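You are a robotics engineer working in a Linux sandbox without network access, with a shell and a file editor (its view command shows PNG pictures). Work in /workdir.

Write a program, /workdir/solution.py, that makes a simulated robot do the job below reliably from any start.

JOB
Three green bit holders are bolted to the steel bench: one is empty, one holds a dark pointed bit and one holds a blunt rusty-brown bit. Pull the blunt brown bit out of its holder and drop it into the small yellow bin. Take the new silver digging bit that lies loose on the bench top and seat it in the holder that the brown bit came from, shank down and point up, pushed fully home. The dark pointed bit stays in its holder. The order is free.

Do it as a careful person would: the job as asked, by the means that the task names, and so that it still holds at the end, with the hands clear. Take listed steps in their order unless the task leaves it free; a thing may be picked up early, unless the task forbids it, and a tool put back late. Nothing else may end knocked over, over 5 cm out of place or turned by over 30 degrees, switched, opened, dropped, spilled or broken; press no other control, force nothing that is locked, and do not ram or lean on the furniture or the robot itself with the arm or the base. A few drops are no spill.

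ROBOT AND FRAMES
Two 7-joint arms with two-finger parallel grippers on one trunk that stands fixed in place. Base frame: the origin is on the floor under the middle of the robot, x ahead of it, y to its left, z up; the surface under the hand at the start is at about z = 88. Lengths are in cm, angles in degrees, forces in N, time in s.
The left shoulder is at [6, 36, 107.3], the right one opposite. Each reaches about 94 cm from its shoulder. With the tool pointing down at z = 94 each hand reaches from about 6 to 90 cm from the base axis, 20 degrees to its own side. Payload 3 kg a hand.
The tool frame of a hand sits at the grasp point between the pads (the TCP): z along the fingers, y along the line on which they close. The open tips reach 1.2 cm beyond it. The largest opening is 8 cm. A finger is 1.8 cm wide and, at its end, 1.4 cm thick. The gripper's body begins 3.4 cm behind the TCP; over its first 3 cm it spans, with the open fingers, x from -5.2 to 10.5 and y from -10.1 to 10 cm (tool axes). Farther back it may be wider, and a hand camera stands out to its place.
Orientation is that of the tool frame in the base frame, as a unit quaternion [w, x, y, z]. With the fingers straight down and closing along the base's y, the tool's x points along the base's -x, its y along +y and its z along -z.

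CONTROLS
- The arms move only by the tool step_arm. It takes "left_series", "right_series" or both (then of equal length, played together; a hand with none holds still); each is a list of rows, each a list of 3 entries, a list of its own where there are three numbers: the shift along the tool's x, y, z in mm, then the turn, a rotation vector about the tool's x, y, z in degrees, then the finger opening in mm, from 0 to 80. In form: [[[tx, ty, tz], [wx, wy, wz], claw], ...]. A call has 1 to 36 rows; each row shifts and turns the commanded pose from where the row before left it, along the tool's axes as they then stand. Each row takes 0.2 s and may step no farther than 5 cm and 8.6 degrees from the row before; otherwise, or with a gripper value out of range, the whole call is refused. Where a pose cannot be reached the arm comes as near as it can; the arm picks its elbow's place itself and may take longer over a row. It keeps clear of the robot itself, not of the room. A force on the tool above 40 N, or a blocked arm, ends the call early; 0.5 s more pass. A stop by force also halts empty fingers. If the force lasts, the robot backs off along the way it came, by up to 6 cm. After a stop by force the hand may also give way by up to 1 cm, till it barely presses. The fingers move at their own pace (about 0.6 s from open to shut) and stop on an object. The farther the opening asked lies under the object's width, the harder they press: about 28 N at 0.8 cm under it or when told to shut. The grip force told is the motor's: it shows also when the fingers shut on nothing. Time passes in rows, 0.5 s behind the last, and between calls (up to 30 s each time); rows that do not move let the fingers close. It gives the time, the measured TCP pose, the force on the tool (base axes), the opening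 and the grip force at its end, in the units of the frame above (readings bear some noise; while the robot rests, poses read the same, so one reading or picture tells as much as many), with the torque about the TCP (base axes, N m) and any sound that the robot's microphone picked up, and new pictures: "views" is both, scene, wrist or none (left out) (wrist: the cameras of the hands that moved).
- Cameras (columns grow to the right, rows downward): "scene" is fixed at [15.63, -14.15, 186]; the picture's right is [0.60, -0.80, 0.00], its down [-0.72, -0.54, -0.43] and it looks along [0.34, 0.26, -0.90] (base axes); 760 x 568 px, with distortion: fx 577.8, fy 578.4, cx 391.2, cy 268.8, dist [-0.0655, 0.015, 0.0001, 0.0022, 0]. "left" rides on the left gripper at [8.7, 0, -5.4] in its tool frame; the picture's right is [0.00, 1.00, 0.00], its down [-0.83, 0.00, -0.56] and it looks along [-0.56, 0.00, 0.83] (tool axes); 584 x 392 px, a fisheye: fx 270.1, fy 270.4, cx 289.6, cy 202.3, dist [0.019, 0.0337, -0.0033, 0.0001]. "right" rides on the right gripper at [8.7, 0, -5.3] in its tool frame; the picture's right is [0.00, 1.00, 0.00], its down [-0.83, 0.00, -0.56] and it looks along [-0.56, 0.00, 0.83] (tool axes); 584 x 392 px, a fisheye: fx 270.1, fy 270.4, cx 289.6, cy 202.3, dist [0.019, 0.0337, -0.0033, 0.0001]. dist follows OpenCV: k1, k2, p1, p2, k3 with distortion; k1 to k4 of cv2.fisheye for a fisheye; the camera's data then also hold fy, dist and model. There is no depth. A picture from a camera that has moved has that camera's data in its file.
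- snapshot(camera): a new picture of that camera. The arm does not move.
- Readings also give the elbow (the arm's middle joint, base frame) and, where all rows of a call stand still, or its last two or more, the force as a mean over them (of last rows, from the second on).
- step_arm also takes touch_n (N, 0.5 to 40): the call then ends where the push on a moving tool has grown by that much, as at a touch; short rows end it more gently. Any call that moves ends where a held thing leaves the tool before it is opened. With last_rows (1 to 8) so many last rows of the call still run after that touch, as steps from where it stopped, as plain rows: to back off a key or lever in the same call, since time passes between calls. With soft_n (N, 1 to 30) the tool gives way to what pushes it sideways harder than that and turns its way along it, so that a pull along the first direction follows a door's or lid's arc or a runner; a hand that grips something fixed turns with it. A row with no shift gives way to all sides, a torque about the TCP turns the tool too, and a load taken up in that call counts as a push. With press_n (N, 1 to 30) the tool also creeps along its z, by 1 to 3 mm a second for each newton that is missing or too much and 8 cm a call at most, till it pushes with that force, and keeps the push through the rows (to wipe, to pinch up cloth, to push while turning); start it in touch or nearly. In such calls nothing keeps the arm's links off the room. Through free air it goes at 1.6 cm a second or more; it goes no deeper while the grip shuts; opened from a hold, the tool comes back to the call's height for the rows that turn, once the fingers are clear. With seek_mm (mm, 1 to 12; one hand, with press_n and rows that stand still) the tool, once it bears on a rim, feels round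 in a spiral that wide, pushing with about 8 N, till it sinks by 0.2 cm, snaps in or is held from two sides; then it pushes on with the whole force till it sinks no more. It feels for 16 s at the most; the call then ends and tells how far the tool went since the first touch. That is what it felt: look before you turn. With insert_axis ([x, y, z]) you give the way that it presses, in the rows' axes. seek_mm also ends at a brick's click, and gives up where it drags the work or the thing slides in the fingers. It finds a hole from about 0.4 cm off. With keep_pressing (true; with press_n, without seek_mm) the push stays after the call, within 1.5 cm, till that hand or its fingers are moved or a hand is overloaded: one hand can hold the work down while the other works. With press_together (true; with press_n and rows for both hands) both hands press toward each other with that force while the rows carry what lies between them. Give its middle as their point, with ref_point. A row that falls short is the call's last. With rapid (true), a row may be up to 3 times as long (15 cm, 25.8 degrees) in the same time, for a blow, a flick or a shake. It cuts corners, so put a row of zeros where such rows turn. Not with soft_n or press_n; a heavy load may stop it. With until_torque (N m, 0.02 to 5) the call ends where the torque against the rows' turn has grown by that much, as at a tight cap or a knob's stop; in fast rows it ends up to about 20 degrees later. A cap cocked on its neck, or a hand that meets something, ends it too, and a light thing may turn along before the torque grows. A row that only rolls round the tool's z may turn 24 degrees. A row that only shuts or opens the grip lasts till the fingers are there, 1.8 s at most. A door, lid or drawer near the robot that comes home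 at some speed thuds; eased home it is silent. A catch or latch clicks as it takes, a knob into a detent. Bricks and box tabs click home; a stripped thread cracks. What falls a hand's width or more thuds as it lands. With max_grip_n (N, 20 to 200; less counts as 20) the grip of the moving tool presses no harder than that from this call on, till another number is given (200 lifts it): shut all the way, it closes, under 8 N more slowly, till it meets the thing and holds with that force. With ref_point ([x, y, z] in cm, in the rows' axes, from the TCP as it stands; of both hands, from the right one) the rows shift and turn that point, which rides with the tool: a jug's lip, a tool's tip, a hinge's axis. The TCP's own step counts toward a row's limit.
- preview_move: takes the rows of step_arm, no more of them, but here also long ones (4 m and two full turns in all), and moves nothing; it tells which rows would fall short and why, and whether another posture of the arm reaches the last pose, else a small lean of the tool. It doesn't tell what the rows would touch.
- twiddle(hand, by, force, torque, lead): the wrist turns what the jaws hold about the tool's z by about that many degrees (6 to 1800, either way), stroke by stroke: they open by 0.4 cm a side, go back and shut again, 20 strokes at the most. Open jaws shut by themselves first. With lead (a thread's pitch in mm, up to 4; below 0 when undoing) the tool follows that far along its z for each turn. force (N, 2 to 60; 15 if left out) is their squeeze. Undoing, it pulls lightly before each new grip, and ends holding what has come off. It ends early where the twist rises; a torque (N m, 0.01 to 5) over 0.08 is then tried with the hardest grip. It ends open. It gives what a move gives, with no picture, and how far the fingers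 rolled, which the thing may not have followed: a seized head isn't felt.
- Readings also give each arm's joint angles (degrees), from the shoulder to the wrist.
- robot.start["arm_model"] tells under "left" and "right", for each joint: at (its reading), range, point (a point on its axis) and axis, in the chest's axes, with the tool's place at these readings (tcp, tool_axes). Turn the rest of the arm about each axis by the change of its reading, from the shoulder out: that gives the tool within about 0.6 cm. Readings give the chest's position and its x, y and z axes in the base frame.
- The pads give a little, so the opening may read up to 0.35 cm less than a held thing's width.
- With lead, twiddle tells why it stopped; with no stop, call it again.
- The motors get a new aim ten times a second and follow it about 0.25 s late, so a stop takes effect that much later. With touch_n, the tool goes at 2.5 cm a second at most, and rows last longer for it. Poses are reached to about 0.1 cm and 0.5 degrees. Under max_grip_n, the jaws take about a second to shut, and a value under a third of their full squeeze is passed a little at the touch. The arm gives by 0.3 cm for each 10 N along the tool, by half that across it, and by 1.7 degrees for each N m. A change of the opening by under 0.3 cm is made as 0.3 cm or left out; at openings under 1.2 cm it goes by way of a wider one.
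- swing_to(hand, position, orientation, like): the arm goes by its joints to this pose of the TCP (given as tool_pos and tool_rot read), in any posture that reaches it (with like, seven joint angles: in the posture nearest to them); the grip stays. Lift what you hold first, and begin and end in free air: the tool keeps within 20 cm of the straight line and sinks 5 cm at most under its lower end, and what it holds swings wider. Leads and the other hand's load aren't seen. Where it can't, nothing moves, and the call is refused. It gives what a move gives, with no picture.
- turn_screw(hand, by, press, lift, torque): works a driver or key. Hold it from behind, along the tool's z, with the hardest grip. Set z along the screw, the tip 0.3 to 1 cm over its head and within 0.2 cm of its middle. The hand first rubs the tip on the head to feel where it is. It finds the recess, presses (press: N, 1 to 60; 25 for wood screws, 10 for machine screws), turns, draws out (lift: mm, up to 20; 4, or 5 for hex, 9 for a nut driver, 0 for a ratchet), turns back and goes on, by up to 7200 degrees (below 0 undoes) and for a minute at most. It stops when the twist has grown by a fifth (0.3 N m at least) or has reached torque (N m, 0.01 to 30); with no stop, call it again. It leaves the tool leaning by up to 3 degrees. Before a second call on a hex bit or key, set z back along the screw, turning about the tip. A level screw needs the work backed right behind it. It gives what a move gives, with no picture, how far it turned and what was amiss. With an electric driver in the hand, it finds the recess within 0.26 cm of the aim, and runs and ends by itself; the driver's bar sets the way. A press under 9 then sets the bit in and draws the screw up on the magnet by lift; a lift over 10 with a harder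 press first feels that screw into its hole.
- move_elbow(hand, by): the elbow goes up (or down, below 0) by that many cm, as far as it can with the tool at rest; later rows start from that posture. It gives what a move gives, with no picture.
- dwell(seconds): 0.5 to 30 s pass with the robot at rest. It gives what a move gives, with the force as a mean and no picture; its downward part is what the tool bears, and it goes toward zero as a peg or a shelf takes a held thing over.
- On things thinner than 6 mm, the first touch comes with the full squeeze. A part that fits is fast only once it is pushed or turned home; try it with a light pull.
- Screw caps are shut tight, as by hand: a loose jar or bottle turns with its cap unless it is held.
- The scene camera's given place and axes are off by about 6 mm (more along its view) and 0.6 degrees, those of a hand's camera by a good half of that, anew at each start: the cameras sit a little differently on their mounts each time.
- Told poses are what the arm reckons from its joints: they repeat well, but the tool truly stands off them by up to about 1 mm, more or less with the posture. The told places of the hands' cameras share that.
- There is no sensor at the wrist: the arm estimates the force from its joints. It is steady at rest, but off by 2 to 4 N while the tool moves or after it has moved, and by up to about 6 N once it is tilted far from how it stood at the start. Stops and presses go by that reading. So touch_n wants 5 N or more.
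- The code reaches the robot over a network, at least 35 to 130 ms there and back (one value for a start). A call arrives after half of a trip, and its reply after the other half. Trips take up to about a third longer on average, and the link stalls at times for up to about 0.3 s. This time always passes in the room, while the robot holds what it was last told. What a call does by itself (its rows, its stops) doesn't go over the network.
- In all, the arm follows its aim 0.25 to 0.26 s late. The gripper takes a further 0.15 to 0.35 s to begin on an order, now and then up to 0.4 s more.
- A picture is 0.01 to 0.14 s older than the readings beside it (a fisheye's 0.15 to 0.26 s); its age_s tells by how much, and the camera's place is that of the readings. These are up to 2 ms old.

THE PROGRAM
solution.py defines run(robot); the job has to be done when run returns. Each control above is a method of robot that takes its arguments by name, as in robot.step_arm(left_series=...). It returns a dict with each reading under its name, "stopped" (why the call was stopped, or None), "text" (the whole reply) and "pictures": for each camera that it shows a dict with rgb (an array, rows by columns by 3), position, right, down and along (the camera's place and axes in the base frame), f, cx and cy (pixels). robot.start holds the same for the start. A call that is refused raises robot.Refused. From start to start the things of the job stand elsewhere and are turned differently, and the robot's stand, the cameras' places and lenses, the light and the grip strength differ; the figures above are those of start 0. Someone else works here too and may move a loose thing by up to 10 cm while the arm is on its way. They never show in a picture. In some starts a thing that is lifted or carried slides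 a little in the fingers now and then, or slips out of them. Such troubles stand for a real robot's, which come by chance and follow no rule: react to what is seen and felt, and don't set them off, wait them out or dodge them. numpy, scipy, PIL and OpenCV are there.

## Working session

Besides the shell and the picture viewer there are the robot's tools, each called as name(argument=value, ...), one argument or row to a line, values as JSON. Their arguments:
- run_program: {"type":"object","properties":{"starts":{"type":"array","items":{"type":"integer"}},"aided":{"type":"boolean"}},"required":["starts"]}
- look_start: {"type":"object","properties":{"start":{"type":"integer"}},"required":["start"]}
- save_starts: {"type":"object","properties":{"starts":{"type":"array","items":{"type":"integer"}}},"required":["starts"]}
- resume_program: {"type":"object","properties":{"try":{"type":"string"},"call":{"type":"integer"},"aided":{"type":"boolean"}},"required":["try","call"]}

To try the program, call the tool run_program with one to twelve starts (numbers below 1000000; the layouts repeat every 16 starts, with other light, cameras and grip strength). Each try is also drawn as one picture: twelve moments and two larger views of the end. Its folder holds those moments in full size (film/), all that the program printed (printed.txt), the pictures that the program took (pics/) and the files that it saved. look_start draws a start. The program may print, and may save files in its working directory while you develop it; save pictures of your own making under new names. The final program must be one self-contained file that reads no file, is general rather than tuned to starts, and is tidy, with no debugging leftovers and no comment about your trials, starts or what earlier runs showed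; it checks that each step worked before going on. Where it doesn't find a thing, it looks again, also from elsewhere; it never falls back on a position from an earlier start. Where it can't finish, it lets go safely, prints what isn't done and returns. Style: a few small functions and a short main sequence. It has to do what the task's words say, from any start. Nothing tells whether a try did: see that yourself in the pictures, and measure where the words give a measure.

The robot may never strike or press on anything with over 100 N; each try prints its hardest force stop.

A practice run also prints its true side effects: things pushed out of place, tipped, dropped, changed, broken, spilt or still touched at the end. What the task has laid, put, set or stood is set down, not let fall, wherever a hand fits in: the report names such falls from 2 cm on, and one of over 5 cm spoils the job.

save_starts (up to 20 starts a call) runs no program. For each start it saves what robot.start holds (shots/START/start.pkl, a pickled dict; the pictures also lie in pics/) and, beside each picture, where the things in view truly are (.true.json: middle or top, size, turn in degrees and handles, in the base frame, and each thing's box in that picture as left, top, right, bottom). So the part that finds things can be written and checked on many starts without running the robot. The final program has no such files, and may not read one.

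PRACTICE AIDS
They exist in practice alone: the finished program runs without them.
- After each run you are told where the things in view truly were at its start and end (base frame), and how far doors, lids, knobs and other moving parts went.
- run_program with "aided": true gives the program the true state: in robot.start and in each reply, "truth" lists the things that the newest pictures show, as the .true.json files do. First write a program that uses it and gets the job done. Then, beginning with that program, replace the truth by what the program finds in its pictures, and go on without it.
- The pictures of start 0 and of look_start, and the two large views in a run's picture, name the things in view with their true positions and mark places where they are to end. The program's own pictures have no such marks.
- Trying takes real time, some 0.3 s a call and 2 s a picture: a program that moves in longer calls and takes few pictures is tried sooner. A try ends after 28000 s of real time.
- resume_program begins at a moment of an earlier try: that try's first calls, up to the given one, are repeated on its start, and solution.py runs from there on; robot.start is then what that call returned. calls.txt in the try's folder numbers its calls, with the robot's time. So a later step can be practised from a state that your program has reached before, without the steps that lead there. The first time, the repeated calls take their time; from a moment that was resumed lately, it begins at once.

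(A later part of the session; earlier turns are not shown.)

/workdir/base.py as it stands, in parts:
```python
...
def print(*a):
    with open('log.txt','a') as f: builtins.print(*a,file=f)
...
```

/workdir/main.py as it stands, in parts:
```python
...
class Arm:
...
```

View /workdir/runs/022_start611105/film.png

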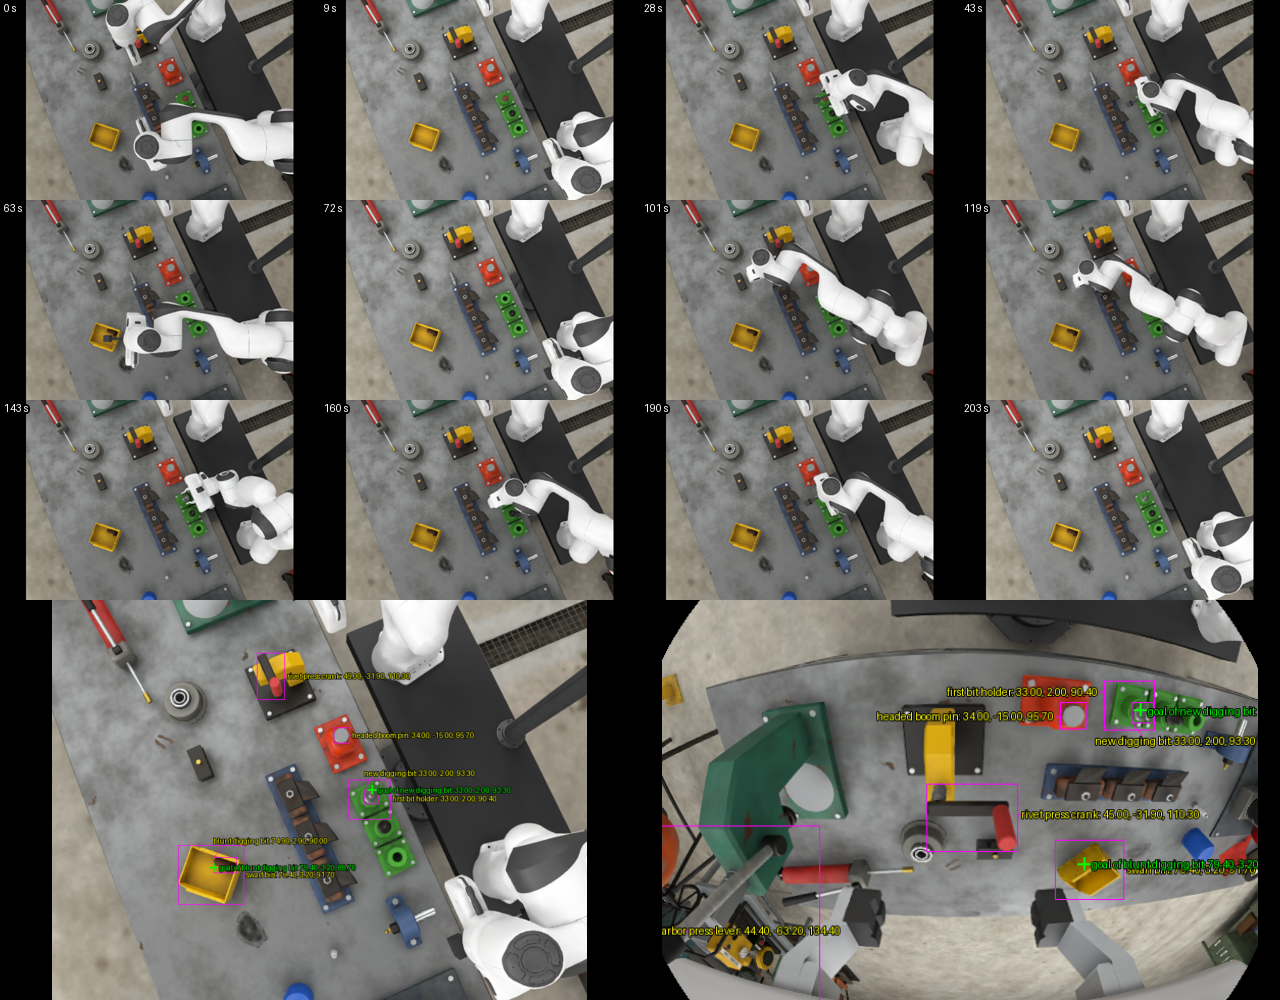

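run_program(
  starts=[733260,744365,755470,766575,801004,812109,823214,834319,845426,856533,867640,878747],
)

```text
start 733260: the program ran to its end; ended at 197 s after 107 calls; force stops 0; side effects: none; picture: runs/023_start733260/film.png
truly, at the start (base frame, cm): first bit holder middle [38.0, 7.0, 90.4], turned 90.0 degrees; blunt digging bit middle [38.0, 7.0, 92.4], turned 90.0 degrees; swarf bin middle [80.2, 5.8, 91.7], turned -68.0 degrees; new digging bit middle [59.0, -13.9, 89.6], turned -180.0 degrees; rivet press crank middle [50.0, -26.9, 110.3], turned to 0.0 degrees (shut 0.0, open 1130.0); headed boom pin middle [39.0, -10.0, 95.7], slid to 0.0 (shut 0.0, open 1.2); third tooth nut middle [57.0, 22.0, 94.0], turned to 45.0 degrees (shut -1080.0, open 60.0); rivet press ram middle [50.0, -32.0, 98.0], slid to 0.0 (shut 0.0, open 2.6); first tooth nut middle [57.0, -2.0, 94.0], turned to 45.0 degrees (shut -1080.0, open 60.0); new spark plug middle [63.0, 40.0, 90.8], turned 90.0 degrees; second tooth nut middle [57.0, 10.0, 94.0], turned to 45.0 degrees (shut -1080.0, open 60.0); new oil filter middle [76.0, 47.0, 92.4], turned 90.0 degrees; part-worn digging bit middle [38.0, 15.5, 93.0], turned 90.0 degrees; joining pin middle [76.0, -20.0, 90.9], slid to 0.0 (shut 0.0, open 1.0); used oil filter middle [60.0, 62.5, 98.9], turned 90.0 degrees; joining link middle [76.0, -20.0, 89.8], turned 90.0 degrees
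truly, at the end (base frame, cm): first bit holder middle [38.0, 7.0, 90.4], turned 90.0 degrees; blunt digging bit middle [77.5, 4.5, 89.9], turned -77.0 degrees; swarf bin middle [80.1, 6.0, 91.7], turned -68.0 degrees; new digging bit middle [38.0, 7.0, 93.3], turned 91.0 degrees; arbor press lever middle [49.4, -58.2, 134.4], turned to -0.0 degrees (shut 0.0, open 110.0); rivet press crank middle [50.0, -26.9, 110.3], turned to 0.0 degrees (shut 0.0, open 1130.0); arbor press ram middle [57.0, -64.0, 114.2], slid to -0.0 (shut 0.0, open 7.0)
truly, parts that move: rivet press crank turns from 0 (shut) to 1130 (open) degrees: 0 at the start, 0 to 0 on the way, 0 at the end; headed boom pin slides from 0 (shut) to 12 (open) mm: 0 at the start, 0 to 0 on the way, 0 at the end; third tooth nut turns from -1080 (shut) to 60 (open) degrees: 45 at the start, 45 to 45 on the way, 45 at the end; rivet press ram slides from 0 (shut) to 26 (open) mm: 0 at the start, 0 to 0 on the way, 0 at the end; first tooth nut turns from -1080 (shut) to 60 (open) degrees: 45 at the start, 45 to 45 on the way, 45 at the end; second tooth nut turns from -1080 (shut) to 60 (open) degrees: 45 at the start, 45 to 45 on the way, 45 at the end; joining pin slides from 0 (shut) to 10 (open) mm: 0 at the start, 0 to 0 on the way, 0 at the end; bench engine starter handle slides from 0 (shut) to 600 (open) mm: -0 at the start, -0 to -0 on the way, -0 at the end
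Done.

start 744365: the program ran to its end; ended at 197 s after 110 calls; force stops 0; side effects: none; picture: runs/023_start744365/film.png
truly, at the start (base frame, cm): first bit holder middle [38.0, 7.0, 90.4], turned 90.0 degrees; blunt digging bit middle [38.0, 7.0, 92.4], turned 90.0 degrees; swarf bin middle [69.5, 6.8, 91.7], turned 179.0 degrees; new digging bit middle [59.0, -13.9, 89.6], turned -180.0 degrees; rivet press crank middle [50.0, -26.9, 110.3], turned to 0.0 degrees (shut 0.0, open 1130.0); rivet press ram middle [50.0, -32.0, 98.0], slid to 0.0 (shut 0.0, open 2.6); headed boom pin middle [39.0, -10.0, 95.7], slid to 0.0 (shut 0.0, open 1.2); third tooth nut middle [57.0, 22.0, 94.0], turned to 45.0 degrees (shut -1080.0, open 60.0); first tooth nut middle [57.0, -2.0, 94.0], turned to 45.0 degrees (shut -1080.0, open 60.0); part-worn digging bit middle [38.0, 15.5, 93.0], turned 90.0 degrees; second tooth nut middle [57.0, 10.0, 94.0], turned to 45.0 degrees (shut -1080.0, open 60.0); joining pin middle [76.0, -20.0, 90.9], slid to 0.0 (shut 0.0, open 1.0); joining link middle [76.0, -20.0, 89.8], turned 90.0 degrees; hub bearing middle [74.0, -38.0, 93.3], slid to 0.0 (shut 0.0, open 1.5); new spark plug middle [63.0, 40.0, 90.8], turned 90.0 degrees; idler hub middle [74.0, -38.0, 90.2], turned 90.0 degrees
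truly, at the end (base frame, cm): first bit holder middle [38.0, 7.0, 90.4], turned 90.0 degrees; blunt digging bit middle [69.0, 5.9, 91.6], turned 64.0 degrees; swarf bin middle [69.5, 6.8, 91.7], turned 179.0 degrees; new digging bit middle [38.0, 7.0, 93.3], turned 90.0 degrees; arbor press lever middle [49.4, -58.2, 134.4], turned to -0.0 degrees (shut 0.0, open 110.0); rivet press crank middle [50.0, -26.9, 110.3], turned to 0.0 degrees (shut 0.0, open 1130.0); arbor press ram middle [57.0, -64.0, 114.2], slid to -0.0 (shut 0.0, open 7.0)
truly, parts that move: rivet press crank turns from 0 (shut) to 1130 (open) degrees: 0 at the start, 0 to 0 on the way, 0 at the end; rivet press ram slides from 0 (shut) to 26 (open) mm: 0 at the start, 0 to 0 on the way, 0 at the end; headed boom pin slides from 0 (shut) to 12 (open) mm: 0 at the start, 0 to 0 on the way, 0 at the end; third tooth nut turns from -1080 (shut) to 60 (open) degrees: 45 at the start, 45 to 45 on the way, 45 at the end; first tooth nut turns from -1080 (shut) to 60 (open) degrees: 45 at the start, 45 to 45 on the way, 45 at the end; second tooth nut turns from -1080 (shut) to 60 (open) degrees: 45 at the start, 45 to 45 on the way, 45 at the end; joining pin slides from 0 (shut) to 10 (open) mm: 0 at the start, 0 to 0 on the way, 0 at the end; hub bearing slides from 0 (shut) to 15 (open) mm: 0 at the start, 0 to 0 on the way, 0 at the end
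Done.

start 755470: the program ran to its end; ended at 200 s after 107 calls; force stops 0; side effects: none; picture: runs/023_start755470/film.png
truly, at the start (base frame, cm): first bit holder middle [43.0, 7.0, 90.4], turned 90.0 degrees; blunt digging bit middle [43.0, 7.0, 92.4], turned 90.0 degrees; swarf bin middle [87.2, -5.8, 91.7], turned -71.0 degrees; new digging bit middle [64.0, -13.9, 89.6], turned -180.0 degrees; rivet press crank middle [55.0, -26.9, 110.3], turned to 0.0 degrees (shut 0.0, open 1130.0); rivet press ram middle [55.0, -32.0, 98.0], slid to 0.0 (shut 0.0, open 2.6); third tooth nut middle [62.0, 22.0, 94.0], turned to 45.0 degrees (shut -1080.0, open 60.0); second tooth nut middle [62.0, 10.0, 94.0], turned to 45.0 degrees (shut -1080.0, open 60.0); headed boom pin middle [44.0, -10.0, 95.7], slid to 0.0 (shut 0.0, open 1.2); hub bearing middle [79.0, -38.0, 93.3], slid to 0.0 (shut 0.0, open 1.5); arbor press lever middle [54.4, -58.2, 134.4], turned to -0.0 degrees (shut 0.0, open 110.0); first tooth nut middle [62.0, -2.0, 94.0], turned to 45.0 degrees (shut -1080.0, open 60.0); joining pin middle [81.0, -20.0, 90.9], slid to 0.0 (shut 0.0, open 1.0); joining link middle [81.0, -20.0, 89.8], turned 90.0 degrees; idler hub middle [79.0, -38.0, 90.2], turned 90.0 degrees; part-worn digging bit middle [43.0, 15.5, 93.0], turned 90.0 degrees
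truly, at the end (base frame, cm): first bit holder middle [43.0, 7.0, 90.4], turned 90.0 degrees; blunt digging bit middle [86.9, -5.2, 89.9], turned 62.0 degrees; swarf bin middle [87.2, -5.8, 91.7], turned -71.0 degrees; new digging bit middle [43.0, 7.0, 93.3], turned 90.0 degrees; arbor press lever middle [54.4, -58.2, 134.4], turned to -0.0 degrees (shut 0.0, open 110.0); rivet press crank middle [55.0, -26.9, 110.3], turned to 0.0 degrees (shut 0.0, open 1130.0); rivet press ram middle [55.0, -32.0, 98.0], slid to 0.0 (shut 0.0, open 2.6)
truly, parts that move: rivet press crank turns from 0 (shut) to 1130 (open) degrees: 0 at the start, 0 to 0 on the way, 0 at the end; rivet press ram slides from 0 (shut) to 26 (open) mm: 0 at the start, 0 to 0 on the way, 0 at the end; third tooth nut turns from -1080 (shut) to 60 (open) degrees: 45 at the start, 45 to 45 on the way, 45 at the end; second tooth nut turns from -1080 (shut) to 60 (open) degrees: 45 at the start, 45 to 45 on the way, 45 at the end; headed boom pin slides from 0 (shut) to 12 (open) mm: 0 at the start, 0 to 0 on the way, 0 at the end; hub bearing slides from 0 (shut) to 15 (open) mm: 0 at the start, 0 to 0 on the way, 0 at the end; arbor press lever turns from 0 (shut) to 110 (open) degrees: -0 at the start, -0 to -0 on the way, -0 at the end; first tooth nut turns from -1080 (shut) to 60 (open) degrees: 45 at the start, 45 to 45 on the way, 45 at the end
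Done.

start 766575: the program ran to its end; ended at 188 s after 107 calls; force stops 0; side effects: none; picture: runs/023_start766575/film.png
truly, at the start (base frame, cm): first bit holder middle [33.0, 12.0, 90.4], turned 90.0 degrees; blunt digging bit middle [33.0, 12.0, 92.4], turned 90.0 degrees; swarf bin middle [73.1, 13.8, 91.7], turned -105.0 degrees; new digging bit middle [54.0, -8.9, 89.6], turned -180.0 degrees; rivet press crank middle [45.0, -21.9, 110.3], turned to 0.0 degrees (shut 0.0, open 1130.0); rivet press ram middle [45.0, -27.0, 98.0], slid to 0.0 (shut 0.0, open 2.6); third tooth nut middle [52.0, 27.0, 94.0], turned to 45.0 degrees (shut -1080.0, open 60.0); second tooth nut middle [52.0, 15.0, 94.0], turned to 45.0 degrees (shut -1080.0, open 60.0); joining pin middle [71.0, -15.0, 90.9], slid to 0.0 (shut 0.0, open 1.0); first tooth nut middle [52.0, 3.0, 94.0], turned to 45.0 degrees (shut -1080.0, open 60.0); joining link middle [71.0, -15.0, 89.8], turned 90.0 degrees; part-worn digging bit middle [33.0, 20.5, 93.0], turned 90.0 degrees; hub bearing middle [69.0, -33.0, 93.3], slid to 0.0 (shut 0.0, open 1.5); headed boom pin middle [34.0, -5.0, 95.7], slid to 0.0 (shut 0.0, open 1.2); idler hub middle [69.0, -33.0, 90.2], turned 90.0 degrees; new spark plug middle [58.0, 45.0, 90.8], turned 90.0 degrees
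truly, at the end (base frame, cm): first bit holder middle [33.0, 12.0, 90.4], turned 90.0 degrees; blunt digging bit middle [74.2, 13.6, 91.6], turned 72.0 degrees; swarf bin middle [73.1, 13.8, 91.7], turned -105.0 degrees; new digging bit middle [33.0, 12.0, 93.3], turned 89.0 degrees; arbor press lever middle [44.4, -53.2, 134.4], turned to -0.0 degrees (shut 0.0, open 110.0); rivet press crank middle [45.0, -21.9, 110.3], turned to 0.0 degrees (shut 0.0, open 1130.0); arbor press ram middle [52.0, -59.0, 114.2], slid to -0.0 (shut 0.0, open 7.0); rivet press ram middle [45.0, -27.0, 98.0], slid to 0.0 (shut 0.0, open 2.6); part-worn digging bit middle [33.0, 20.5, 93.0], turned 90.0 degrees
truly, parts that move: rivet press crank turns from 0 (shut) to 1130 (open) degrees: 0 at the start, 0 to 0 on the way, 0 at the end; rivet press ram slides from 0 (shut) to 26 (open) mm: 0 at the start, 0 to 0 on the way, 0 at the end; third tooth nut turns from -1080 (shut) to 60 (open) degrees: 45 at the start, 45 to 45 on the way, 45 at the end; second tooth nut turns from -1080 (shut) to 60 (open) degrees: 45 at the start, 45 to 45 on the way, 45 at the end; joining pin slides from 0 (shut) to 10 (open) mm: 0 at the start, 0 to 0 on the way, 0 at the end; first tooth nut turns from -1080 (shut) to 60 (open) degrees: 45 at the start, 45 to 45 on the way, 45 at the end; hub bearing slides from 0 (shut) to 15 (open) mm: 0 at the start, 0 to 0 on the way, 0 at the end; headed boom pin slides from 0 (shut) to 12 (open) mm: 0 at the start, 0 to 0 on the way, 0 at the end
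Done.

start 801004: the program ran to its end; ended at 199 s after 107 calls; force stops 0; side effects: none; picture: runs/023_start801004/film.png
truly, at the start (base frame, cm): first bit holder middle [38.0, 7.0, 90.4], turned 90.0 degrees; blunt digging bit middle [38.0, 7.0, 92.4], turned 90.0 degrees; swarf bin middle [80.2, 5.8, 91.7], turned -68.0 degrees; new digging bit middle [59.0, -13.9, 89.6], turned -180.0 degrees; rivet press crank middle [50.0, -26.9, 110.3], turned to 0.0 degrees (shut 0.0, open 1130.0); rivet press ram middle [50.0, -32.0, 98.0], slid to 0.0 (shut 0.0, open 2.6); headed boom pin middle [39.0, -10.0, 95.7], slid to 0.0 (shut 0.0, open 1.2); third tooth nut middle [57.0, 22.0, 94.0], turned to 45.0 degrees (shut -1080.0, open 60.0); first tooth nut middle [57.0, -2.0, 94.0], turned to 45.0 degrees (shut -1080.0, open 60.0); arbor press lever middle [49.4, -58.2, 134.4], turned to -0.0 degrees (shut 0.0, open 110.0); new spark plug middle [63.0, 40.0, 90.8], turned 90.0 degrees; second tooth nut middle [57.0, 10.0, 94.0], turned to 45.0 degrees (shut -1080.0, open 60.0); hub bearing middle [74.0, -38.0, 93.3], slid to 0.0 (shut 0.0, open 1.5); joining pin middle [76.0, -20.0, 90.9], slid to 0.0 (shut 0.0, open 1.0); used oil filter middle [60.0, 62.5, 98.9], turned 90.0 degrees; new oil filter middle [76.0, 47.0, 92.4], turned 90.0 degrees
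truly, at the end (base frame, cm): first bit holder middle [38.0, 7.0, 90.4], turned 90.0 degrees; blunt digging bit middle [77.4, 4.5, 89.9], turned -85.0 degrees; swarf bin middle [80.1, 6.0, 91.7], turned -68.0 degrees; new digging bit middle [38.0, 7.0, 93.3], turned 90.0 degrees; arbor press lever middle [49.4, -58.2, 134.4], turned to -0.0 degrees (shut 0.0, open 110.0); rivet press crank middle [50.0, -26.9, 110.3], turned to 0.0 degrees (shut 0.0, open 1130.0); rivet press ram middle [50.0, -32.0, 98.0], slid to 0.0 (shut 0.0, open 2.6); arbor press ram middle [57.0, -64.0, 114.2], slid to -0.0 (shut 0.0, open 7.0)
truly, parts that move: rivet press crank turns from 0 (shut) to 1130 (open) degrees: 0 at the start, 0 to 0 on the way, 0 at the end; rivet press ram slides from 0 (shut) to 26 (open) mm: 0 at the start, 0 to 0 on the way, 0 at the end; headed boom pin slides from 0 (shut) to 12 (open) mm: 0 at the start, 0 to 0 on the way, 0 at the end; third tooth nut turns from -1080 (shut) to 60 (open) degrees: 45 at the start, 45 to 45 on the way, 45 at the end; first tooth nut turns from -1080 (shut) to 60 (open) degrees: 45 at the start, 45 to 45 on the way, 45 at the end; arbor press lever turns from 0 (shut) to 110 (open) degrees: -0 at the start, -0 to -0 on the way, -0 at the end; second tooth nut turns from -1080 (shut) to 60 (open) degrees: 45 at the start, 45 to 45 on the way, 45 at the end; hub bearing slides from 0 (shut) to 15 (open) mm: 0 at the start, 0 to 0 on the way, 0 at the end
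Done.

start 812109: the program ran to its end; ended at 203 s after 107 calls; force stops 0; side effects: none; picture: runs/023_start812109/film.png
truly, at the start (base frame, cm): first bit holder middle [38.0, 7.0, 90.4], turned 90.0 degrees; blunt digging bit middle [38.0, 7.0, 92.4], turned 90.0 degrees; swarf bin middle [69.5, 6.8, 91.7], turned 179.0 degrees; new digging bit middle [59.0, -13.9, 89.6], turned -180.0 degrees; rivet press crank middle [50.0, -26.9, 110.3], turned to 0.0 degrees (shut 0.0, open 1130.0); third tooth nut middle [57.0, 22.0, 94.0], turned to 45.0 degrees (shut -1080.0, open 60.0); second tooth nut middle [57.0, 10.0, 94.0], turned to 45.0 degrees (shut -1080.0, open 60.0); headed boom pin middle [39.0, -10.0, 95.7], slid to 0.0 (shut 0.0, open 1.2); rivet press ram middle [50.0, -32.0, 98.0], slid to 0.0 (shut 0.0, open 2.6); new spark plug middle [63.0, 40.0, 90.8], turned 90.0 degrees; first tooth nut middle [57.0, -2.0, 94.0], turned to 45.0 degrees (shut -1080.0, open 60.0); part-worn digging bit middle [38.0, 15.5, 93.0], turned 90.0 degrees; new oil filter middle [76.0, 47.0, 92.4], turned 90.0 degrees; used oil filter middle [60.0, 62.5, 98.9], turned 90.0 degrees; arbor press lever middle [49.4, -58.2, 134.4], turned to -0.0 degrees (shut 0.0, open 110.0)
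truly, at the end (base frame, cm): first bit holder middle [38.0, 7.0, 90.4], turned 90.0 degrees; blunt digging bit middle [69.1, 5.9, 91.6], turned 65.0 degrees; swarf bin middle [69.5, 6.8, 91.7], turned 179.0 degrees; new digging bit middle [38.0, 7.0, 93.3], turned 90.0 degrees; arbor press lever middle [49.4, -58.2, 134.4], turned to -0.0 degrees (shut 0.0, open 110.0); rivet press crank middle [50.0, -26.9, 110.3], turned to 0.0 degrees (shut 0.0, open 1130.0); rivet press ram middle [50.0, -32.0, 98.0], slid to 0.0 (shut 0.0, open 2.6); arbor press ram middle [57.0, -64.0, 114.2], slid to -0.0 (shut 0.0, open 7.0)
truly, parts that move: rivet press crank turns from 0 (shut) to 1130 (open) degrees: 0 at the start, 0 to 0 on the way, 0 at the end; third tooth nut turns from -1080 (shut) to 60 (open) degrees: 45 at the start, 45 to 45 on the way, 45 at the end; second tooth nut turns from -1080 (shut) to 60 (open) degrees: 45 at the start, 45 to 45 on the way, 45 at the end; headed boom pin slides from 0 (shut) to 12 (open) mm: 0 at the start, 0 to 0 on the way, 0 at the end; rivet press ram slides from 0 (shut) to 26 (open) mm: 0 at the start, 0 to 0 on the way, 0 at the end; first tooth nut turns from -1080 (shut) to 60 (open) degrees: 45 at the start, 45 to 45 on the way, 45 at the end; arbor press lever turns from 0 (shut) to 110 (open) degrees: -0 at the start, -0 to -0 on the way, -0 at the end; arbor press ram slides from 0 (shut) to 70 (open) mm: -0 at the start, -0 to -0 on the way, -0 at the end
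Done.

start 823214: the program ran to its end; ended at 212 s after 107 calls; force stops 0; side effects: none; picture: runs/023_start823214/film.png
truly, at the start (base frame, cm): first bit holder middle [43.0, 7.0, 90.4], turned 90.0 degrees; blunt digging bit middle [43.0, 7.0, 92.4], turned 90.0 degrees; swarf bin middle [87.2, -5.8, 91.7], turned -71.0 degrees; new digging bit middle [64.0, -13.9, 89.6], turned -180.0 degrees; rivet press crank middle [55.0, -26.9, 110.3], turned to 0.0 degrees (shut 0.0, open 1130.0); third tooth nut middle [62.0, 22.0, 94.0], turned to 45.0 degrees (shut -1080.0, open 60.0); second tooth nut middle [62.0, 10.0, 94.0], turned to 45.0 degrees (shut -1080.0, open 60.0); headed boom pin middle [44.0, -10.0, 95.7], slid to 0.0 (shut 0.0, open 1.2); part-worn digging bit middle [43.0, 15.5, 93.0], turned 90.0 degrees; rivet press ram middle [55.0, -32.0, 98.0], slid to 0.0 (shut 0.0, open 2.6); first tooth nut middle [62.0, -2.0, 94.0], turned to 45.0 degrees (shut -1080.0, open 60.0); new spark plug middle [68.0, 40.0, 90.8], turned 90.0 degrees; arbor press lever middle [54.4, -58.2, 134.4], turned to -0.0 degrees (shut 0.0, open 110.0)
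truly, at the end (base frame, cm): first bit holder middle [43.0, 7.0, 90.4], turned 90.0 degrees; blunt digging bit middle [86.7, -5.2, 89.9], turned 62.0 degrees; swarf bin middle [87.2, -5.8, 91.7], turned -71.0 degrees; new digging bit middle [43.0, 7.0, 93.3], turned 91.0 degrees; arbor press lever middle [54.4, -58.2, 134.4], turned to -0.0 degrees (shut 0.0, open 110.0); rivet press crank middle [55.0, -26.9, 110.3], turned to 0.0 degrees (shut 0.0, open 1130.0)
truly, parts that move: rivet press crank turns from 0 (shut) to 1130 (open) degrees: 0 at the start, 0 to 0 on the way, 0 at the end; third tooth nut turns from -1080 (shut) to 60 (open) degrees: 45 at the start, 45 to 45 on the way, 45 at the end; second tooth nut turns from -1080 (shut) to 60 (open) degrees: 45 at the start, 45 to 45 on the way, 45 at the end; headed boom pin slides from 0 (shut) to 12 (open) mm: 0 at the start, 0 to 0 on the way, 0 at the end; rivet press ram slides from 0 (shut) to 26 (open) mm: 0 at the start, 0 to 0 on the way, 0 at the end; first tooth nut turns from -1080 (shut) to 60 (open) degrees: 45 at the start, 45 to 45 on the way, 45 at the end; arbor press lever turns from 0 (shut) to 110 (open) degrees: -0 at the start, -0 to -0 on the way, -0 at the end; joining pin slides from 0 (shut) to 10 (open) mm: 0 at the start, 0 to 0 on the way, 0 at the end
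Done.

start 834319: the program ran to its end; ended at 193 s after 107 calls; force stops 0; side effects: none; picture: runs/023_start834319/film.png
truly, at the start (base frame, cm): first bit holder middle [33.0, 12.0, 90.4], turned 90.0 degrees; blunt digging bit middle [33.0, 12.0, 92.4], turned 90.0 degrees; swarf bin middle [73.1, 13.8, 91.7], turned -105.0 degrees; new digging bit middle [54.0, -8.9, 89.6], turned -180.0 degrees; rivet press crank middle [45.0, -21.9, 110.3], turned to 0.0 degrees (shut 0.0, open 1130.0); third tooth nut middle [52.0, 27.0, 94.0], turned to 45.0 degrees (shut -1080.0, open 60.0); second tooth nut middle [52.0, 15.0, 94.0], turned to 45.0 degrees (shut -1080.0, open 60.0); rivet press ram middle [45.0, -27.0, 98.0], slid to 0.0 (shut 0.0, open 2.6); new spark plug middle [58.0, 45.0, 90.8], turned 90.0 degrees; headed boom pin middle [34.0, -5.0, 95.7], slid to 0.0 (shut 0.0, open 1.2); first tooth nut middle [52.0, 3.0, 94.0], turned to 45.0 degrees (shut -1080.0, open 60.0); part-worn digging bit middle [33.0, 20.5, 93.0], turned 90.0 degrees; new oil filter middle [71.0, 52.0, 92.4], turned 90.0 degrees; joining pin middle [71.0, -15.0, 90.9], slid to 0.0 (shut 0.0, open 1.0); joining link middle [71.0, -15.0, 89.8], turned 90.0 degrees; used oil filter middle [55.0, 67.5, 98.9], turned 90.0 degrees
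truly, at the end (base frame, cm): first bit holder middle [33.0, 12.0, 90.4], turned 90.0 degrees; blunt digging bit middle [74.3, 13.5, 91.6], turned 73.0 degrees; swarf bin middle [73.1, 13.8, 91.7], turned -105.0 degrees; new digging bit middle [33.0, 12.0, 93.3], turned 90.0 degrees; arbor press lever middle [44.4, -53.2, 134.4], turned to -0.0 degrees (shut 0.0, open 110.0); rivet press crank middle [45.0, -21.9, 110.3], turned to 0.0 degrees (shut 0.0, open 1130.0); arbor press ram middle [52.0, -59.0, 114.2], slid to -0.0 (shut 0.0, open 7.0); rivet press ram middle [45.0, -27.0, 98.0], slid to 0.0 (shut 0.0, open 2.6); part-worn digging bit middle [33.0, 20.5, 93.0], turned 90.0 degrees
truly, parts that move: rivet press crank turns from 0 (shut) to 1130 (open) degrees: 0 at the start, 0 to 0 on the way, 0 at the end; third tooth nut turns from -1080 (shut) to 60 (open) degrees: 45 at the start, 45 to 45 on the way, 45 at the end; second tooth nut turns from -1080 (shut) to 60 (open) degrees: 45 at the start, 45 to 45 on the way, 45 at the end; rivet press ram slides from 0 (shut) to 26 (open) mm: 0 at the start, 0 to 0 on the way, 0 at the end; headed boom pin slides from 0 (shut) to 12 (open) mm: 0 at the start, 0 to 0 on the way, 0 at the end; first tooth nut turns from -1080 (shut) to 60 (open) degrees: 45 at the start, 45 to 45 on the way, 45 at the end; joining pin slides from 0 (shut) to 10 (open) mm: 0 at the start, 0 to 0 on the way, 0 at the end; arbor press lever turns from 0 (shut) to 110 (open) degrees: -0 at the start, -0 to -0 on the way, -0 at the end
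Done.

start 845426: the program ran to its end; ended at 194 s after 107 calls; force stops 1, the hardest at 40 N; side effects: none; picture: runs/023_start845426/film.png
truly, at the start (base frame, cm): first bit holder middle [33.0, 12.0, 90.4], turned 90.0 degrees; blunt digging bit middle [33.0, 12.0, 92.4], turned 90.0 degrees; swarf bin middle [73.1, 26.0, 91.7], turned -142.0 degrees; new digging bit middle [54.0, -8.9, 89.6], turned -180.0 degrees; rivet press crank middle [45.0, -21.9, 110.3], turned to 0.0 degrees (shut 0.0, open 1130.0); rivet press ram middle [45.0, -27.0, 98.0], slid to 0.0 (shut 0.0, open 2.6); first tooth nut middle [52.0, 3.0, 94.0], turned to 45.0 degrees (shut -1080.0, open 60.0); third tooth nut middle [52.0, 27.0, 94.0], turned to 45.0 degrees (shut -1080.0, open 60.0); headed boom pin middle [34.0, -5.0, 95.7], slid to 0.0 (shut 0.0, open 1.2); part-worn digging bit middle [33.0, 20.5, 93.0], turned 90.0 degrees; joining pin middle [71.0, -15.0, 90.9], slid to 0.0 (shut 0.0, open 1.0); second tooth nut middle [52.0, 15.0, 94.0], turned to 45.0 degrees (shut -1080.0, open 60.0); joining link middle [71.0, -15.0, 89.8], turned 90.0 degrees; new spark plug middle [58.0, 45.0, 90.8], turned 90.0 degrees; hub bearing middle [69.0, -33.0, 93.3], slid to 0.0 (shut 0.0, open 1.5); idler hub middle [69.0, -33.0, 90.2], turned 90.0 degrees
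truly, at the end (base frame, cm): first bit holder middle [33.0, 12.0, 90.4], turned 90.0 degrees; blunt digging bit middle [73.6, 24.9, 91.6], turned 82.0 degrees; swarf bin middle [73.1, 26.0, 91.7], turned -142.0 degrees; new digging bit middle [33.0, 12.0, 93.3], turned 90.0 degrees; arbor press lever middle [44.4, -53.2, 134.4], turned to -0.0 degrees (shut 0.0, open 110.0); rivet press crank middle [45.0, -21.9, 110.3], turned to 0.0 degrees (shut 0.0, open 1130.0); arbor press ram middle [52.0, -59.0, 114.2], slid to -0.0 (shut 0.0, open 7.0); rivet press ram middle [45.0, -27.0, 98.0], slid to 0.0 (shut 0.0, open 2.6); part-worn digging bit middle [33.0, 20.5, 93.0], turned 90.0 degrees
truly, parts that move: rivet press crank turns from 0 (shut) to 1130 (open) degrees: 0 at the start, 0 to 0 on the way, 0 at the end; rivet press ram slides from 0 (shut) to 26 (open) mm: 0 at the start, 0 to 0 on the way, 0 at the end; first tooth nut turns from -1080 (shut) to 60 (open) degrees: 45 at the start, 45 to 45 on the way, 45 at the end; third tooth nut turns from -1080 (shut) to 60 (open) degrees: 45 at the start, 45 to 45 on the way, 45 at the end; headed boom pin slides from 0 (shut) to 12 (open) mm: 0 at the start, 0 to 0 on the way, 0 at the end; joining pin slides from 0 (shut) to 10 (open) mm: 0 at the start, 0 to 0 on the way, 0 at the end; second tooth nut turns from -1080 (shut) to 60 (open) degrees: 45 at the start, 45 to 45 on the way, 45 at the end; hub bearing slides from 0 (shut) to 15 (open) mm: 0 at the start, 0 to 0 on the way, 0 at the end
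Done.

start 856533: the program ran to its end; ended at 191 s after 107 calls; force stops 0; side effects: none; picture: runs/023_start856533/film.png
truly, at the start (base frame, cm): first bit holder middle [33.0, 12.0, 90.4], turned 90.0 degrees; blunt digging bit middle [33.0, 12.0, 92.4], turned 90.0 degrees; swarf bin middle [79.0, 4.7, 91.7], turned -57.0 degrees; new digging bit middle [54.0, -8.9, 89.6], turned -180.0 degrees; rivet press crank middle [45.0, -21.9, 110.3], turned to 0.0 degrees (shut 0.0, open 1130.0); third tooth nut middle [52.0, 27.0, 94.0], turned to 45.0 degrees (shut -1080.0, open 60.0); first tooth nut middle [52.0, 3.0, 94.0], turned to 45.0 degrees (shut -1080.0, open 60.0); headed boom pin middle [34.0, -5.0, 95.7], slid to 0.0 (shut 0.0, open 1.2); second tooth nut middle [52.0, 15.0, 94.0], turned to 45.0 degrees (shut -1080.0, open 60.0); new spark plug middle [58.0, 45.0, 90.8], turned 90.0 degrees; joining pin middle [71.0, -15.0, 90.9], slid to 0.0 (shut 0.0, open 1.0); new oil filter middle [71.0, 52.0, 92.4], turned 90.0 degrees; joining link middle [71.0, -15.0, 89.8], turned 90.0 degrees; arbor press lever middle [44.4, -53.2, 134.4], turned to -0.0 degrees (shut 0.0, open 110.0); hub bearing middle [69.0, -33.0, 93.3], slid to 0.0 (shut 0.0, open 1.5)
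truly, at the end (base frame, cm): first bit holder middle [33.0, 12.0, 90.4], turned 90.0 degrees; blunt digging bit middle [77.1, 2.0, 89.9], turned -82.0 degrees; swarf bin middle [78.8, 4.9, 91.7], turned -58.0 degrees; new digging bit middle [33.0, 12.0, 93.3], turned 90.0 degrees; arbor press lever middle [44.4, -53.2, 134.4], turned to -0.0 degrees (shut 0.0, open 110.0); rivet press crank middle [45.0, -21.9, 110.3], turned to 0.0 degrees (shut 0.0, open 1130.0); arbor press ram middle [52.0, -59.0, 114.2], slid to -0.0 (shut 0.0, open 7.0); rivet press ram middle [45.0, -27.0, 98.0], slid to 0.0 (shut 0.0, open 2.6); part-worn digging bit middle [33.0, 20.5, 93.0], turned 90.0 degrees
truly, parts that move: rivet press crank turns from 0 (shut) to 1130 (open) degrees: 0 at the start, 0 to 0 on the way, 0 at the end; third tooth nut turns from -1080 (shut) to 60 (open) degrees: 45 at the start, 45 to 45 on the way, 45 at the end; first tooth nut turns from -1080 (shut) to 60 (open) degrees: 45 at the start, 45 to 45 on the way, 45 at the end; headed boom pin slides from 0 (shut) to 12 (open) mm: 0 at the start, 0 to 0 on the way, 0 at the end; second tooth nut turns from -1080 (shut) to 60 (open) degrees: 45 at the start, 45 to 45 on the way, 45 at the end; joining pin slides from 0 (shut) to 10 (open) mm: 0 at the start, 0 to 0 on the way, 0 at the end; arbor press lever turns from 0 (shut) to 110 (open) degrees: -0 at the start, -0 to -0 on the way, -0 at the end; hub bearing slides from 0 (shut) to 15 (open) mm: 0 at the start, 0 to 0 on the way, 0 at the end
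Done.

start 867640: the program ran to its end; ended at 198 s after 110 calls; force stops 0; side effects: none; picture: runs/023_start867640/film.png
truly, at the start (base frame, cm): first bit holder middle [33.0, 7.0, 90.4], turned 90.0 degrees; blunt digging bit middle [33.0, 7.0, 92.4], turned 90.0 degrees; swarf bin middle [76.9, 4.3, 91.7], turned 157.0 degrees; new digging bit middle [54.0, -13.9, 89.6], turned -180.0 degrees; rivet press crank middle [45.0, -26.9, 110.3], turned to 0.0 degrees (shut 0.0, open 1130.0); rivet press ram middle [45.0, -32.0, 98.0], slid to 0.0 (shut 0.0, open 2.6); joining pin middle [71.0, -20.0, 90.9], slid to 0.0 (shut 0.0, open 1.0); hub bearing middle [69.0, -38.0, 93.3], slid to 0.0 (shut 0.0, open 1.5); joining link middle [71.0, -20.0, 89.8], turned 90.0 degrees; third tooth nut middle [52.0, 22.0, 94.0], turned to 45.0 degrees (shut -1080.0, open 60.0); idler hub middle [69.0, -38.0, 90.2], turned 90.0 degrees; first tooth nut middle [52.0, -2.0, 94.0], turned to 45.0 degrees (shut -1080.0, open 60.0); second tooth nut middle [52.0, 10.0, 94.0], turned to 45.0 degrees (shut -1080.0, open 60.0); new spark plug middle [58.0, 40.0, 90.8], turned 90.0 degrees; part-worn digging bit middle [33.0, 15.5, 93.0], turned 90.0 degrees; headed boom pin middle [34.0, -10.0, 95.7], slid to 0.0 (shut 0.0, open 1.2)
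truly, at the end (base frame, cm): first bit holder middle [33.0, 7.0, 90.4], turned 90.0 degrees; blunt digging bit middle [77.0, 3.5, 91.6], turned 65.0 degrees; swarf bin middle [76.9, 4.3, 91.7], turned 157.0 degrees; new digging bit middle [33.0, 7.0, 93.3], turned 90.0 degrees; arbor press lever middle [44.4, -58.2, 134.4], turned to -0.0 degrees (shut 0.0, open 110.0); rivet press crank middle [45.0, -26.9, 110.3], turned to 0.0 degrees (shut 0.0, open 1130.0); rivet press ram middle [45.0, -32.0, 98.0], slid to 0.0 (shut 0.0, open 2.6); arbor press ram middle [52.0, -64.0, 114.2], slid to -0.0 (shut 0.0, open 7.0)
truly, parts that move: rivet press crank turns from 0 (shut) to 1130 (open) degrees: 0 at the start, 0 to 0 on the way, 0 at the end; rivet press ram slides from 0 (shut) to 26 (open) mm: 0 at the start, 0 to 0 on the way, 0 at the end; joining pin slides from 0 (shut) to 10 (open) mm: 0 at the start, 0 to 0 on the way, 0 at the end; hub bearing slides from 0 (shut) to 15 (open) mm: 0 at the start, 0 to 0 on the way, 0 at the end; third tooth nut turns from -1080 (shut) to 60 (open) degrees: 45 at the start, 45 to 45 on the way, 45 at the end; first tooth nut turns from -1080 (shut) to 60 (open) degrees: 45 at the start, 45 to 45 on the way, 45 at the end; second tooth nut turns from -1080 (shut) to 60 (open) degrees: 45 at the start, 45 to 45 on the way, 45 at the end; headed boom pin slides from 0 (shut) to 12 (open) mm: 0 at the start, 0 to 0 on the way, 0 at the end
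Done.

start 878747: the program ran to its end; ended at 224 s after 125 calls; force stops 0; side effects: none; picture: runs/023_start878747/film.png
truly, at the start (base frame, cm): first bit holder middle [33.0, 12.0, 90.4], turned 90.0 degrees; blunt digging bit middle [33.0, 12.0, 92.4], turned 90.0 degrees; swarf bin middle [69.6, 18.0, 91.7], turned 76.0 degrees; new digging bit middle [54.0, -8.9, 89.6], turned -180.0 degrees; rivet press crank middle [45.0, -21.9, 110.3], turned to 0.0 degrees (shut 0.0, open 1130.0); third tooth nut middle [52.0, 27.0, 94.0], turned to 45.0 degrees (shut -1080.0, open 60.0); new spark plug middle [58.0, 45.0, 90.8], turned 90.0 degrees; used oil filter middle [55.0, 67.5, 98.9], turned 90.0 degrees; rivet press ram middle [45.0, -27.0, 98.0], slid to 0.0 (shut 0.0, open 2.6); first tooth nut middle [52.0, 3.0, 94.0], turned to 45.0 degrees (shut -1080.0, open 60.0); new oil filter middle [71.0, 52.0, 92.4], turned 90.0 degrees; bench engine starter handle middle [68.7, 74.5, 110.5], slid to -0.0 (shut 0.0, open 60.0); joining pin middle [71.0, -15.0, 90.9], slid to 0.0 (shut 0.0, open 1.0); headed boom pin middle [34.0, -5.0, 95.7], slid to 0.0 (shut 0.0, open 1.2); second tooth nut middle [52.0, 15.0, 94.0], turned to 45.0 degrees (shut -1080.0, open 60.0); joining link middle [71.0, -15.0, 89.8], turned 90.0 degrees
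truly, at the end (base frame, cm): first bit holder middle [33.0, 12.0, 90.4], turned 90.0 degrees; blunt digging bit middle [69.1, 18.2, 91.6], turned 74.0 degrees; swarf bin middle [69.6, 18.0, 91.7], turned 76.0 degrees; new digging bit middle [33.0, 12.0, 93.3], turned 90.0 degrees; arbor press lever middle [44.4, -53.2, 134.4], turned to -0.0 degrees (shut 0.0, open 110.0); rivet press crank middle [45.0, -21.9, 110.3], turned to 0.0 degrees (shut 0.0, open 1130.0); arbor press ram middle [52.0, -59.0, 114.2], slid to -0.0 (shut 0.0, open 7.0); rivet press ram middle [45.0, -27.0, 98.0], slid to 0.0 (shut 0.0, open 2.6)
truly, parts that move: rivet press crank turns from 0 (shut) to 1130 (open) degrees: 0 at the start, 0 to 0 on the way, 0 at the end; third tooth nut turns from -1080 (shut) to 60 (open) degrees: 45 at the start, 45 to 45 on the way, 45 at the end; rivet press ram slides from 0 (shut) to 26 (open) mm: 0 at the start, 0 to 0 on the way, 0 at the end; first tooth nut turns from -1080 (shut) to 60 (open) degrees: 45 at the start, 45 to 45 on the way, 45 at the end; bench engine starter handle slides from 0 (shut) to 600 (open) mm: -0 at the start, -0 to -0 on the way, -0 at the end; joining pin slides from 0 (shut) to 10 (open) mm: 0 at the start, 0 to 0 on the way, 0 at the end; headed boom pin slides from 0 (shut) to 12 (open) mm: 0 at the start, 0 to 0 on the way, 0 at the end; second tooth nut turns from -1080 (shut) to 60 (open) degrees: 45 at the start, 45 to 45 on the way, 45 at the end
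Done.
```

```bash
cd /workdir/runs && ls 023_start845426; echo; cut -c1-230 023_start845426/calls.txt | grep -n -i -E "stop|force|touch|snap" | head -40; echo ------; cut -c1-160 023_start878747/calls.txt | sed -n 40,100p
```

```text
calls.txt
film
film.png
pics
printed.txt
solution.py

7:7 8.8 s snapshot
11:11 13.8 s snapshot
15:15 17.2 s snapshot
19:19 22.2 s snapshot
22:22 26.2 s snapshot
26:26 29.5 s snapshot
36:36 47.4 s snapshot
42:42 57.5 s snapshot
48:48 67.7 s snapshot
52:52 78.1 s snapshot
58:58 99.6 s snapshot
61:61 104.0 s snapshot
69:69 122.5 s snapshot
72:72 128.2 s snapshot
76:76 136.0 s snapshot
83:83 148.4 s snapshot
86:86 152.4 s snapshot
101:101 182.8 s snapshot
104:104 186.8 s snapshot
------
40 55.5 s dwell
41 55.6 s snapshot
42 59.6 s step_arm
43 60.7 s dwell
44 60.8 s snapshot
45 63.3 s step_arm
46 65.1 s step_arm
47 66.1 s step_arm
48 69.1 s step_arm
49 71.0 s step_arm
50 73.7 s step_arm
51 74.7 s step_arm
52 77.7 s step_arm
53 78.8 s dwell
54 78.9 s snapshot
55 84.3 s step_arm
56 85.7 s step_arm
57 87.2 s step_arm
58 88.0 s step_arm
59 89.1 s dwell
60 89.2 s snapshot
61 91.2 s step_arm
62 94.2 s step_arm
63 97.4 s step_arm
64 98.5 s swing_to
65 99.6 s dwell
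66 99.7 s snapshot
67 105.0 s step_arm
68 108.5 s step_arm
69 109.7 s dwell
70 109.8 s snapshot
71 116.2 s step_arm
72 123.9 s step_arm
73 126.2 s step_arm
74 127.7 s step_arm
75 128.8 s dwell
76 128.9 s snapshot
77 132.3 s step_arm
78 133.4 s dwell
79 133.5 s snapshot
80 141.5 s step_arm
81 143.4 s step_arm
82 145.0 s step_arm
83 146.4 s step_arm
84 150.0 s step_arm
85 151.0 s step_arm
86 152.2 s dwell
87 152.3 s snapshot
88 157.0 s step_arm
89 158.2 s dwell
90 158.3 s snapshot
91 162.8 s step_arm
92 165.2 s step_arm
93 166.3 s dwell
94 166.4 s snapshot
95 171.0 s step_arm
96 171.8 s step_arm
97 173.2 s step_arm
98 174.6 s step_arm
99 177.7 s step_arm
100 178.8 s dwell
```

View /workdir/runs/023_start845426/film.png

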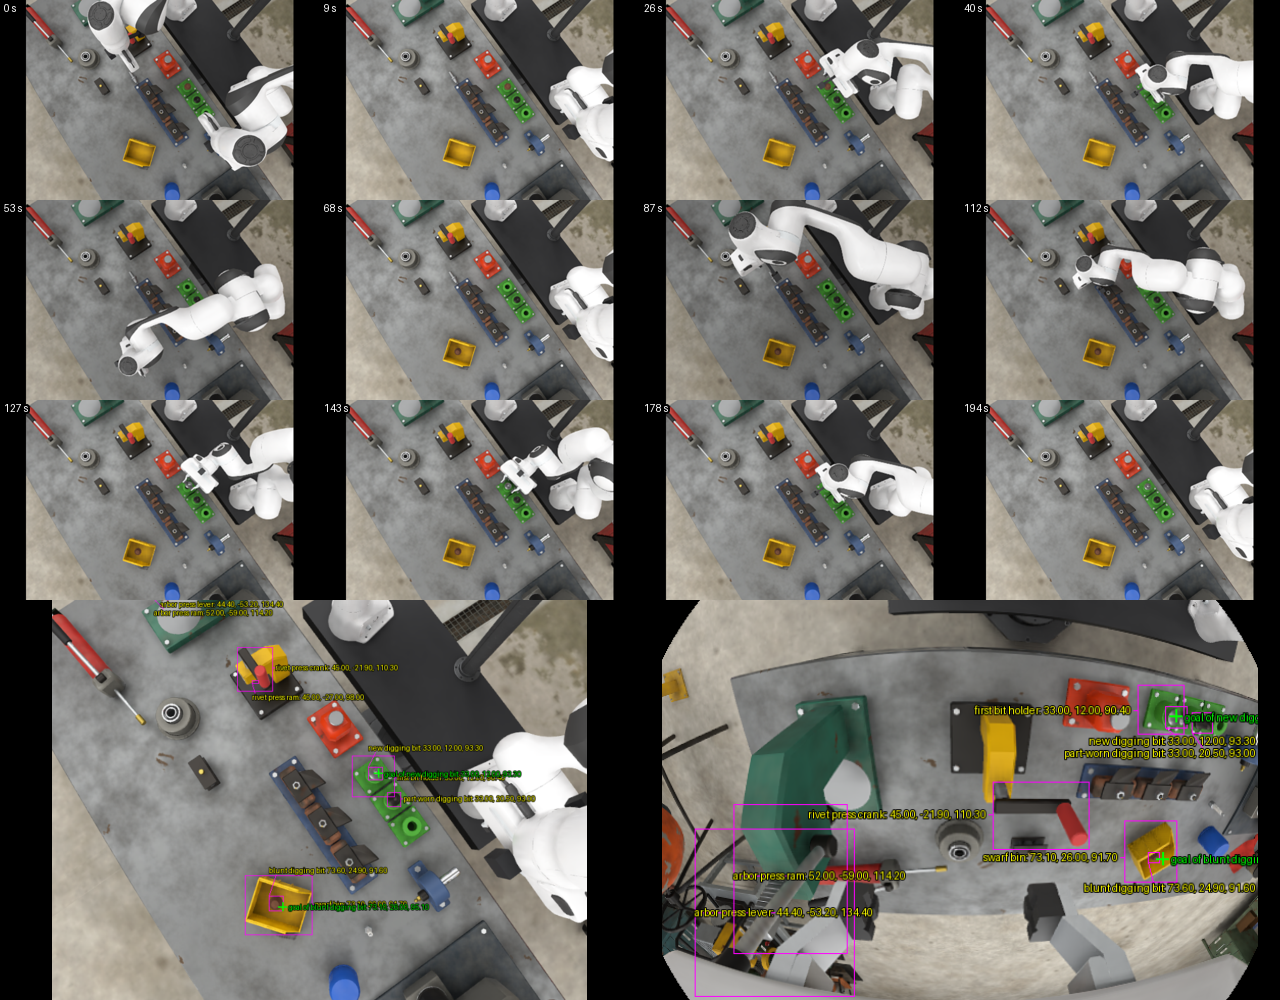

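```bash
cd /workdir && cat > stoplog.py <<'EOF'


_play = Arm.play
def _logged(self, rows, **options):
    import inspect
    r = _play(self, rows, **options)
    if self.reading["stopped"]:
        where = [f.function for f in inspect.stack()[1:4]]
        print(round(self.reading["clock"]), where, self.reading["stopped"], np.round(self.position, 1), self.reading[self.side + "_wrist_force"])
    return r
Arm.play = _logged
_find_bin = find_bin
def find_bin(pic):
    r = _find_bin(pic)
    print("bin from", np.round(pic["position"]), None if r is None else np.round(r, 1))
    return r
EOF
cat main.py stoplog.py > solution.py; ls runs/023_start878747/pics | grep png
```

```text
000_left.png
000_right.png
000_scene.png
008_scene.png
012_scene.png
016_left.png
022_left.png
027_left.png
032_left.png
036_left.png
040_left.png
049_scene.png
053_left.png
066_left.png
073_left.png
081_scene.png
086_left.png
094_left.png
098_left.png
108_left.png
112_left.png
116_left.png
124_left.png
128_left.png
145_left.png
148_left.png
```

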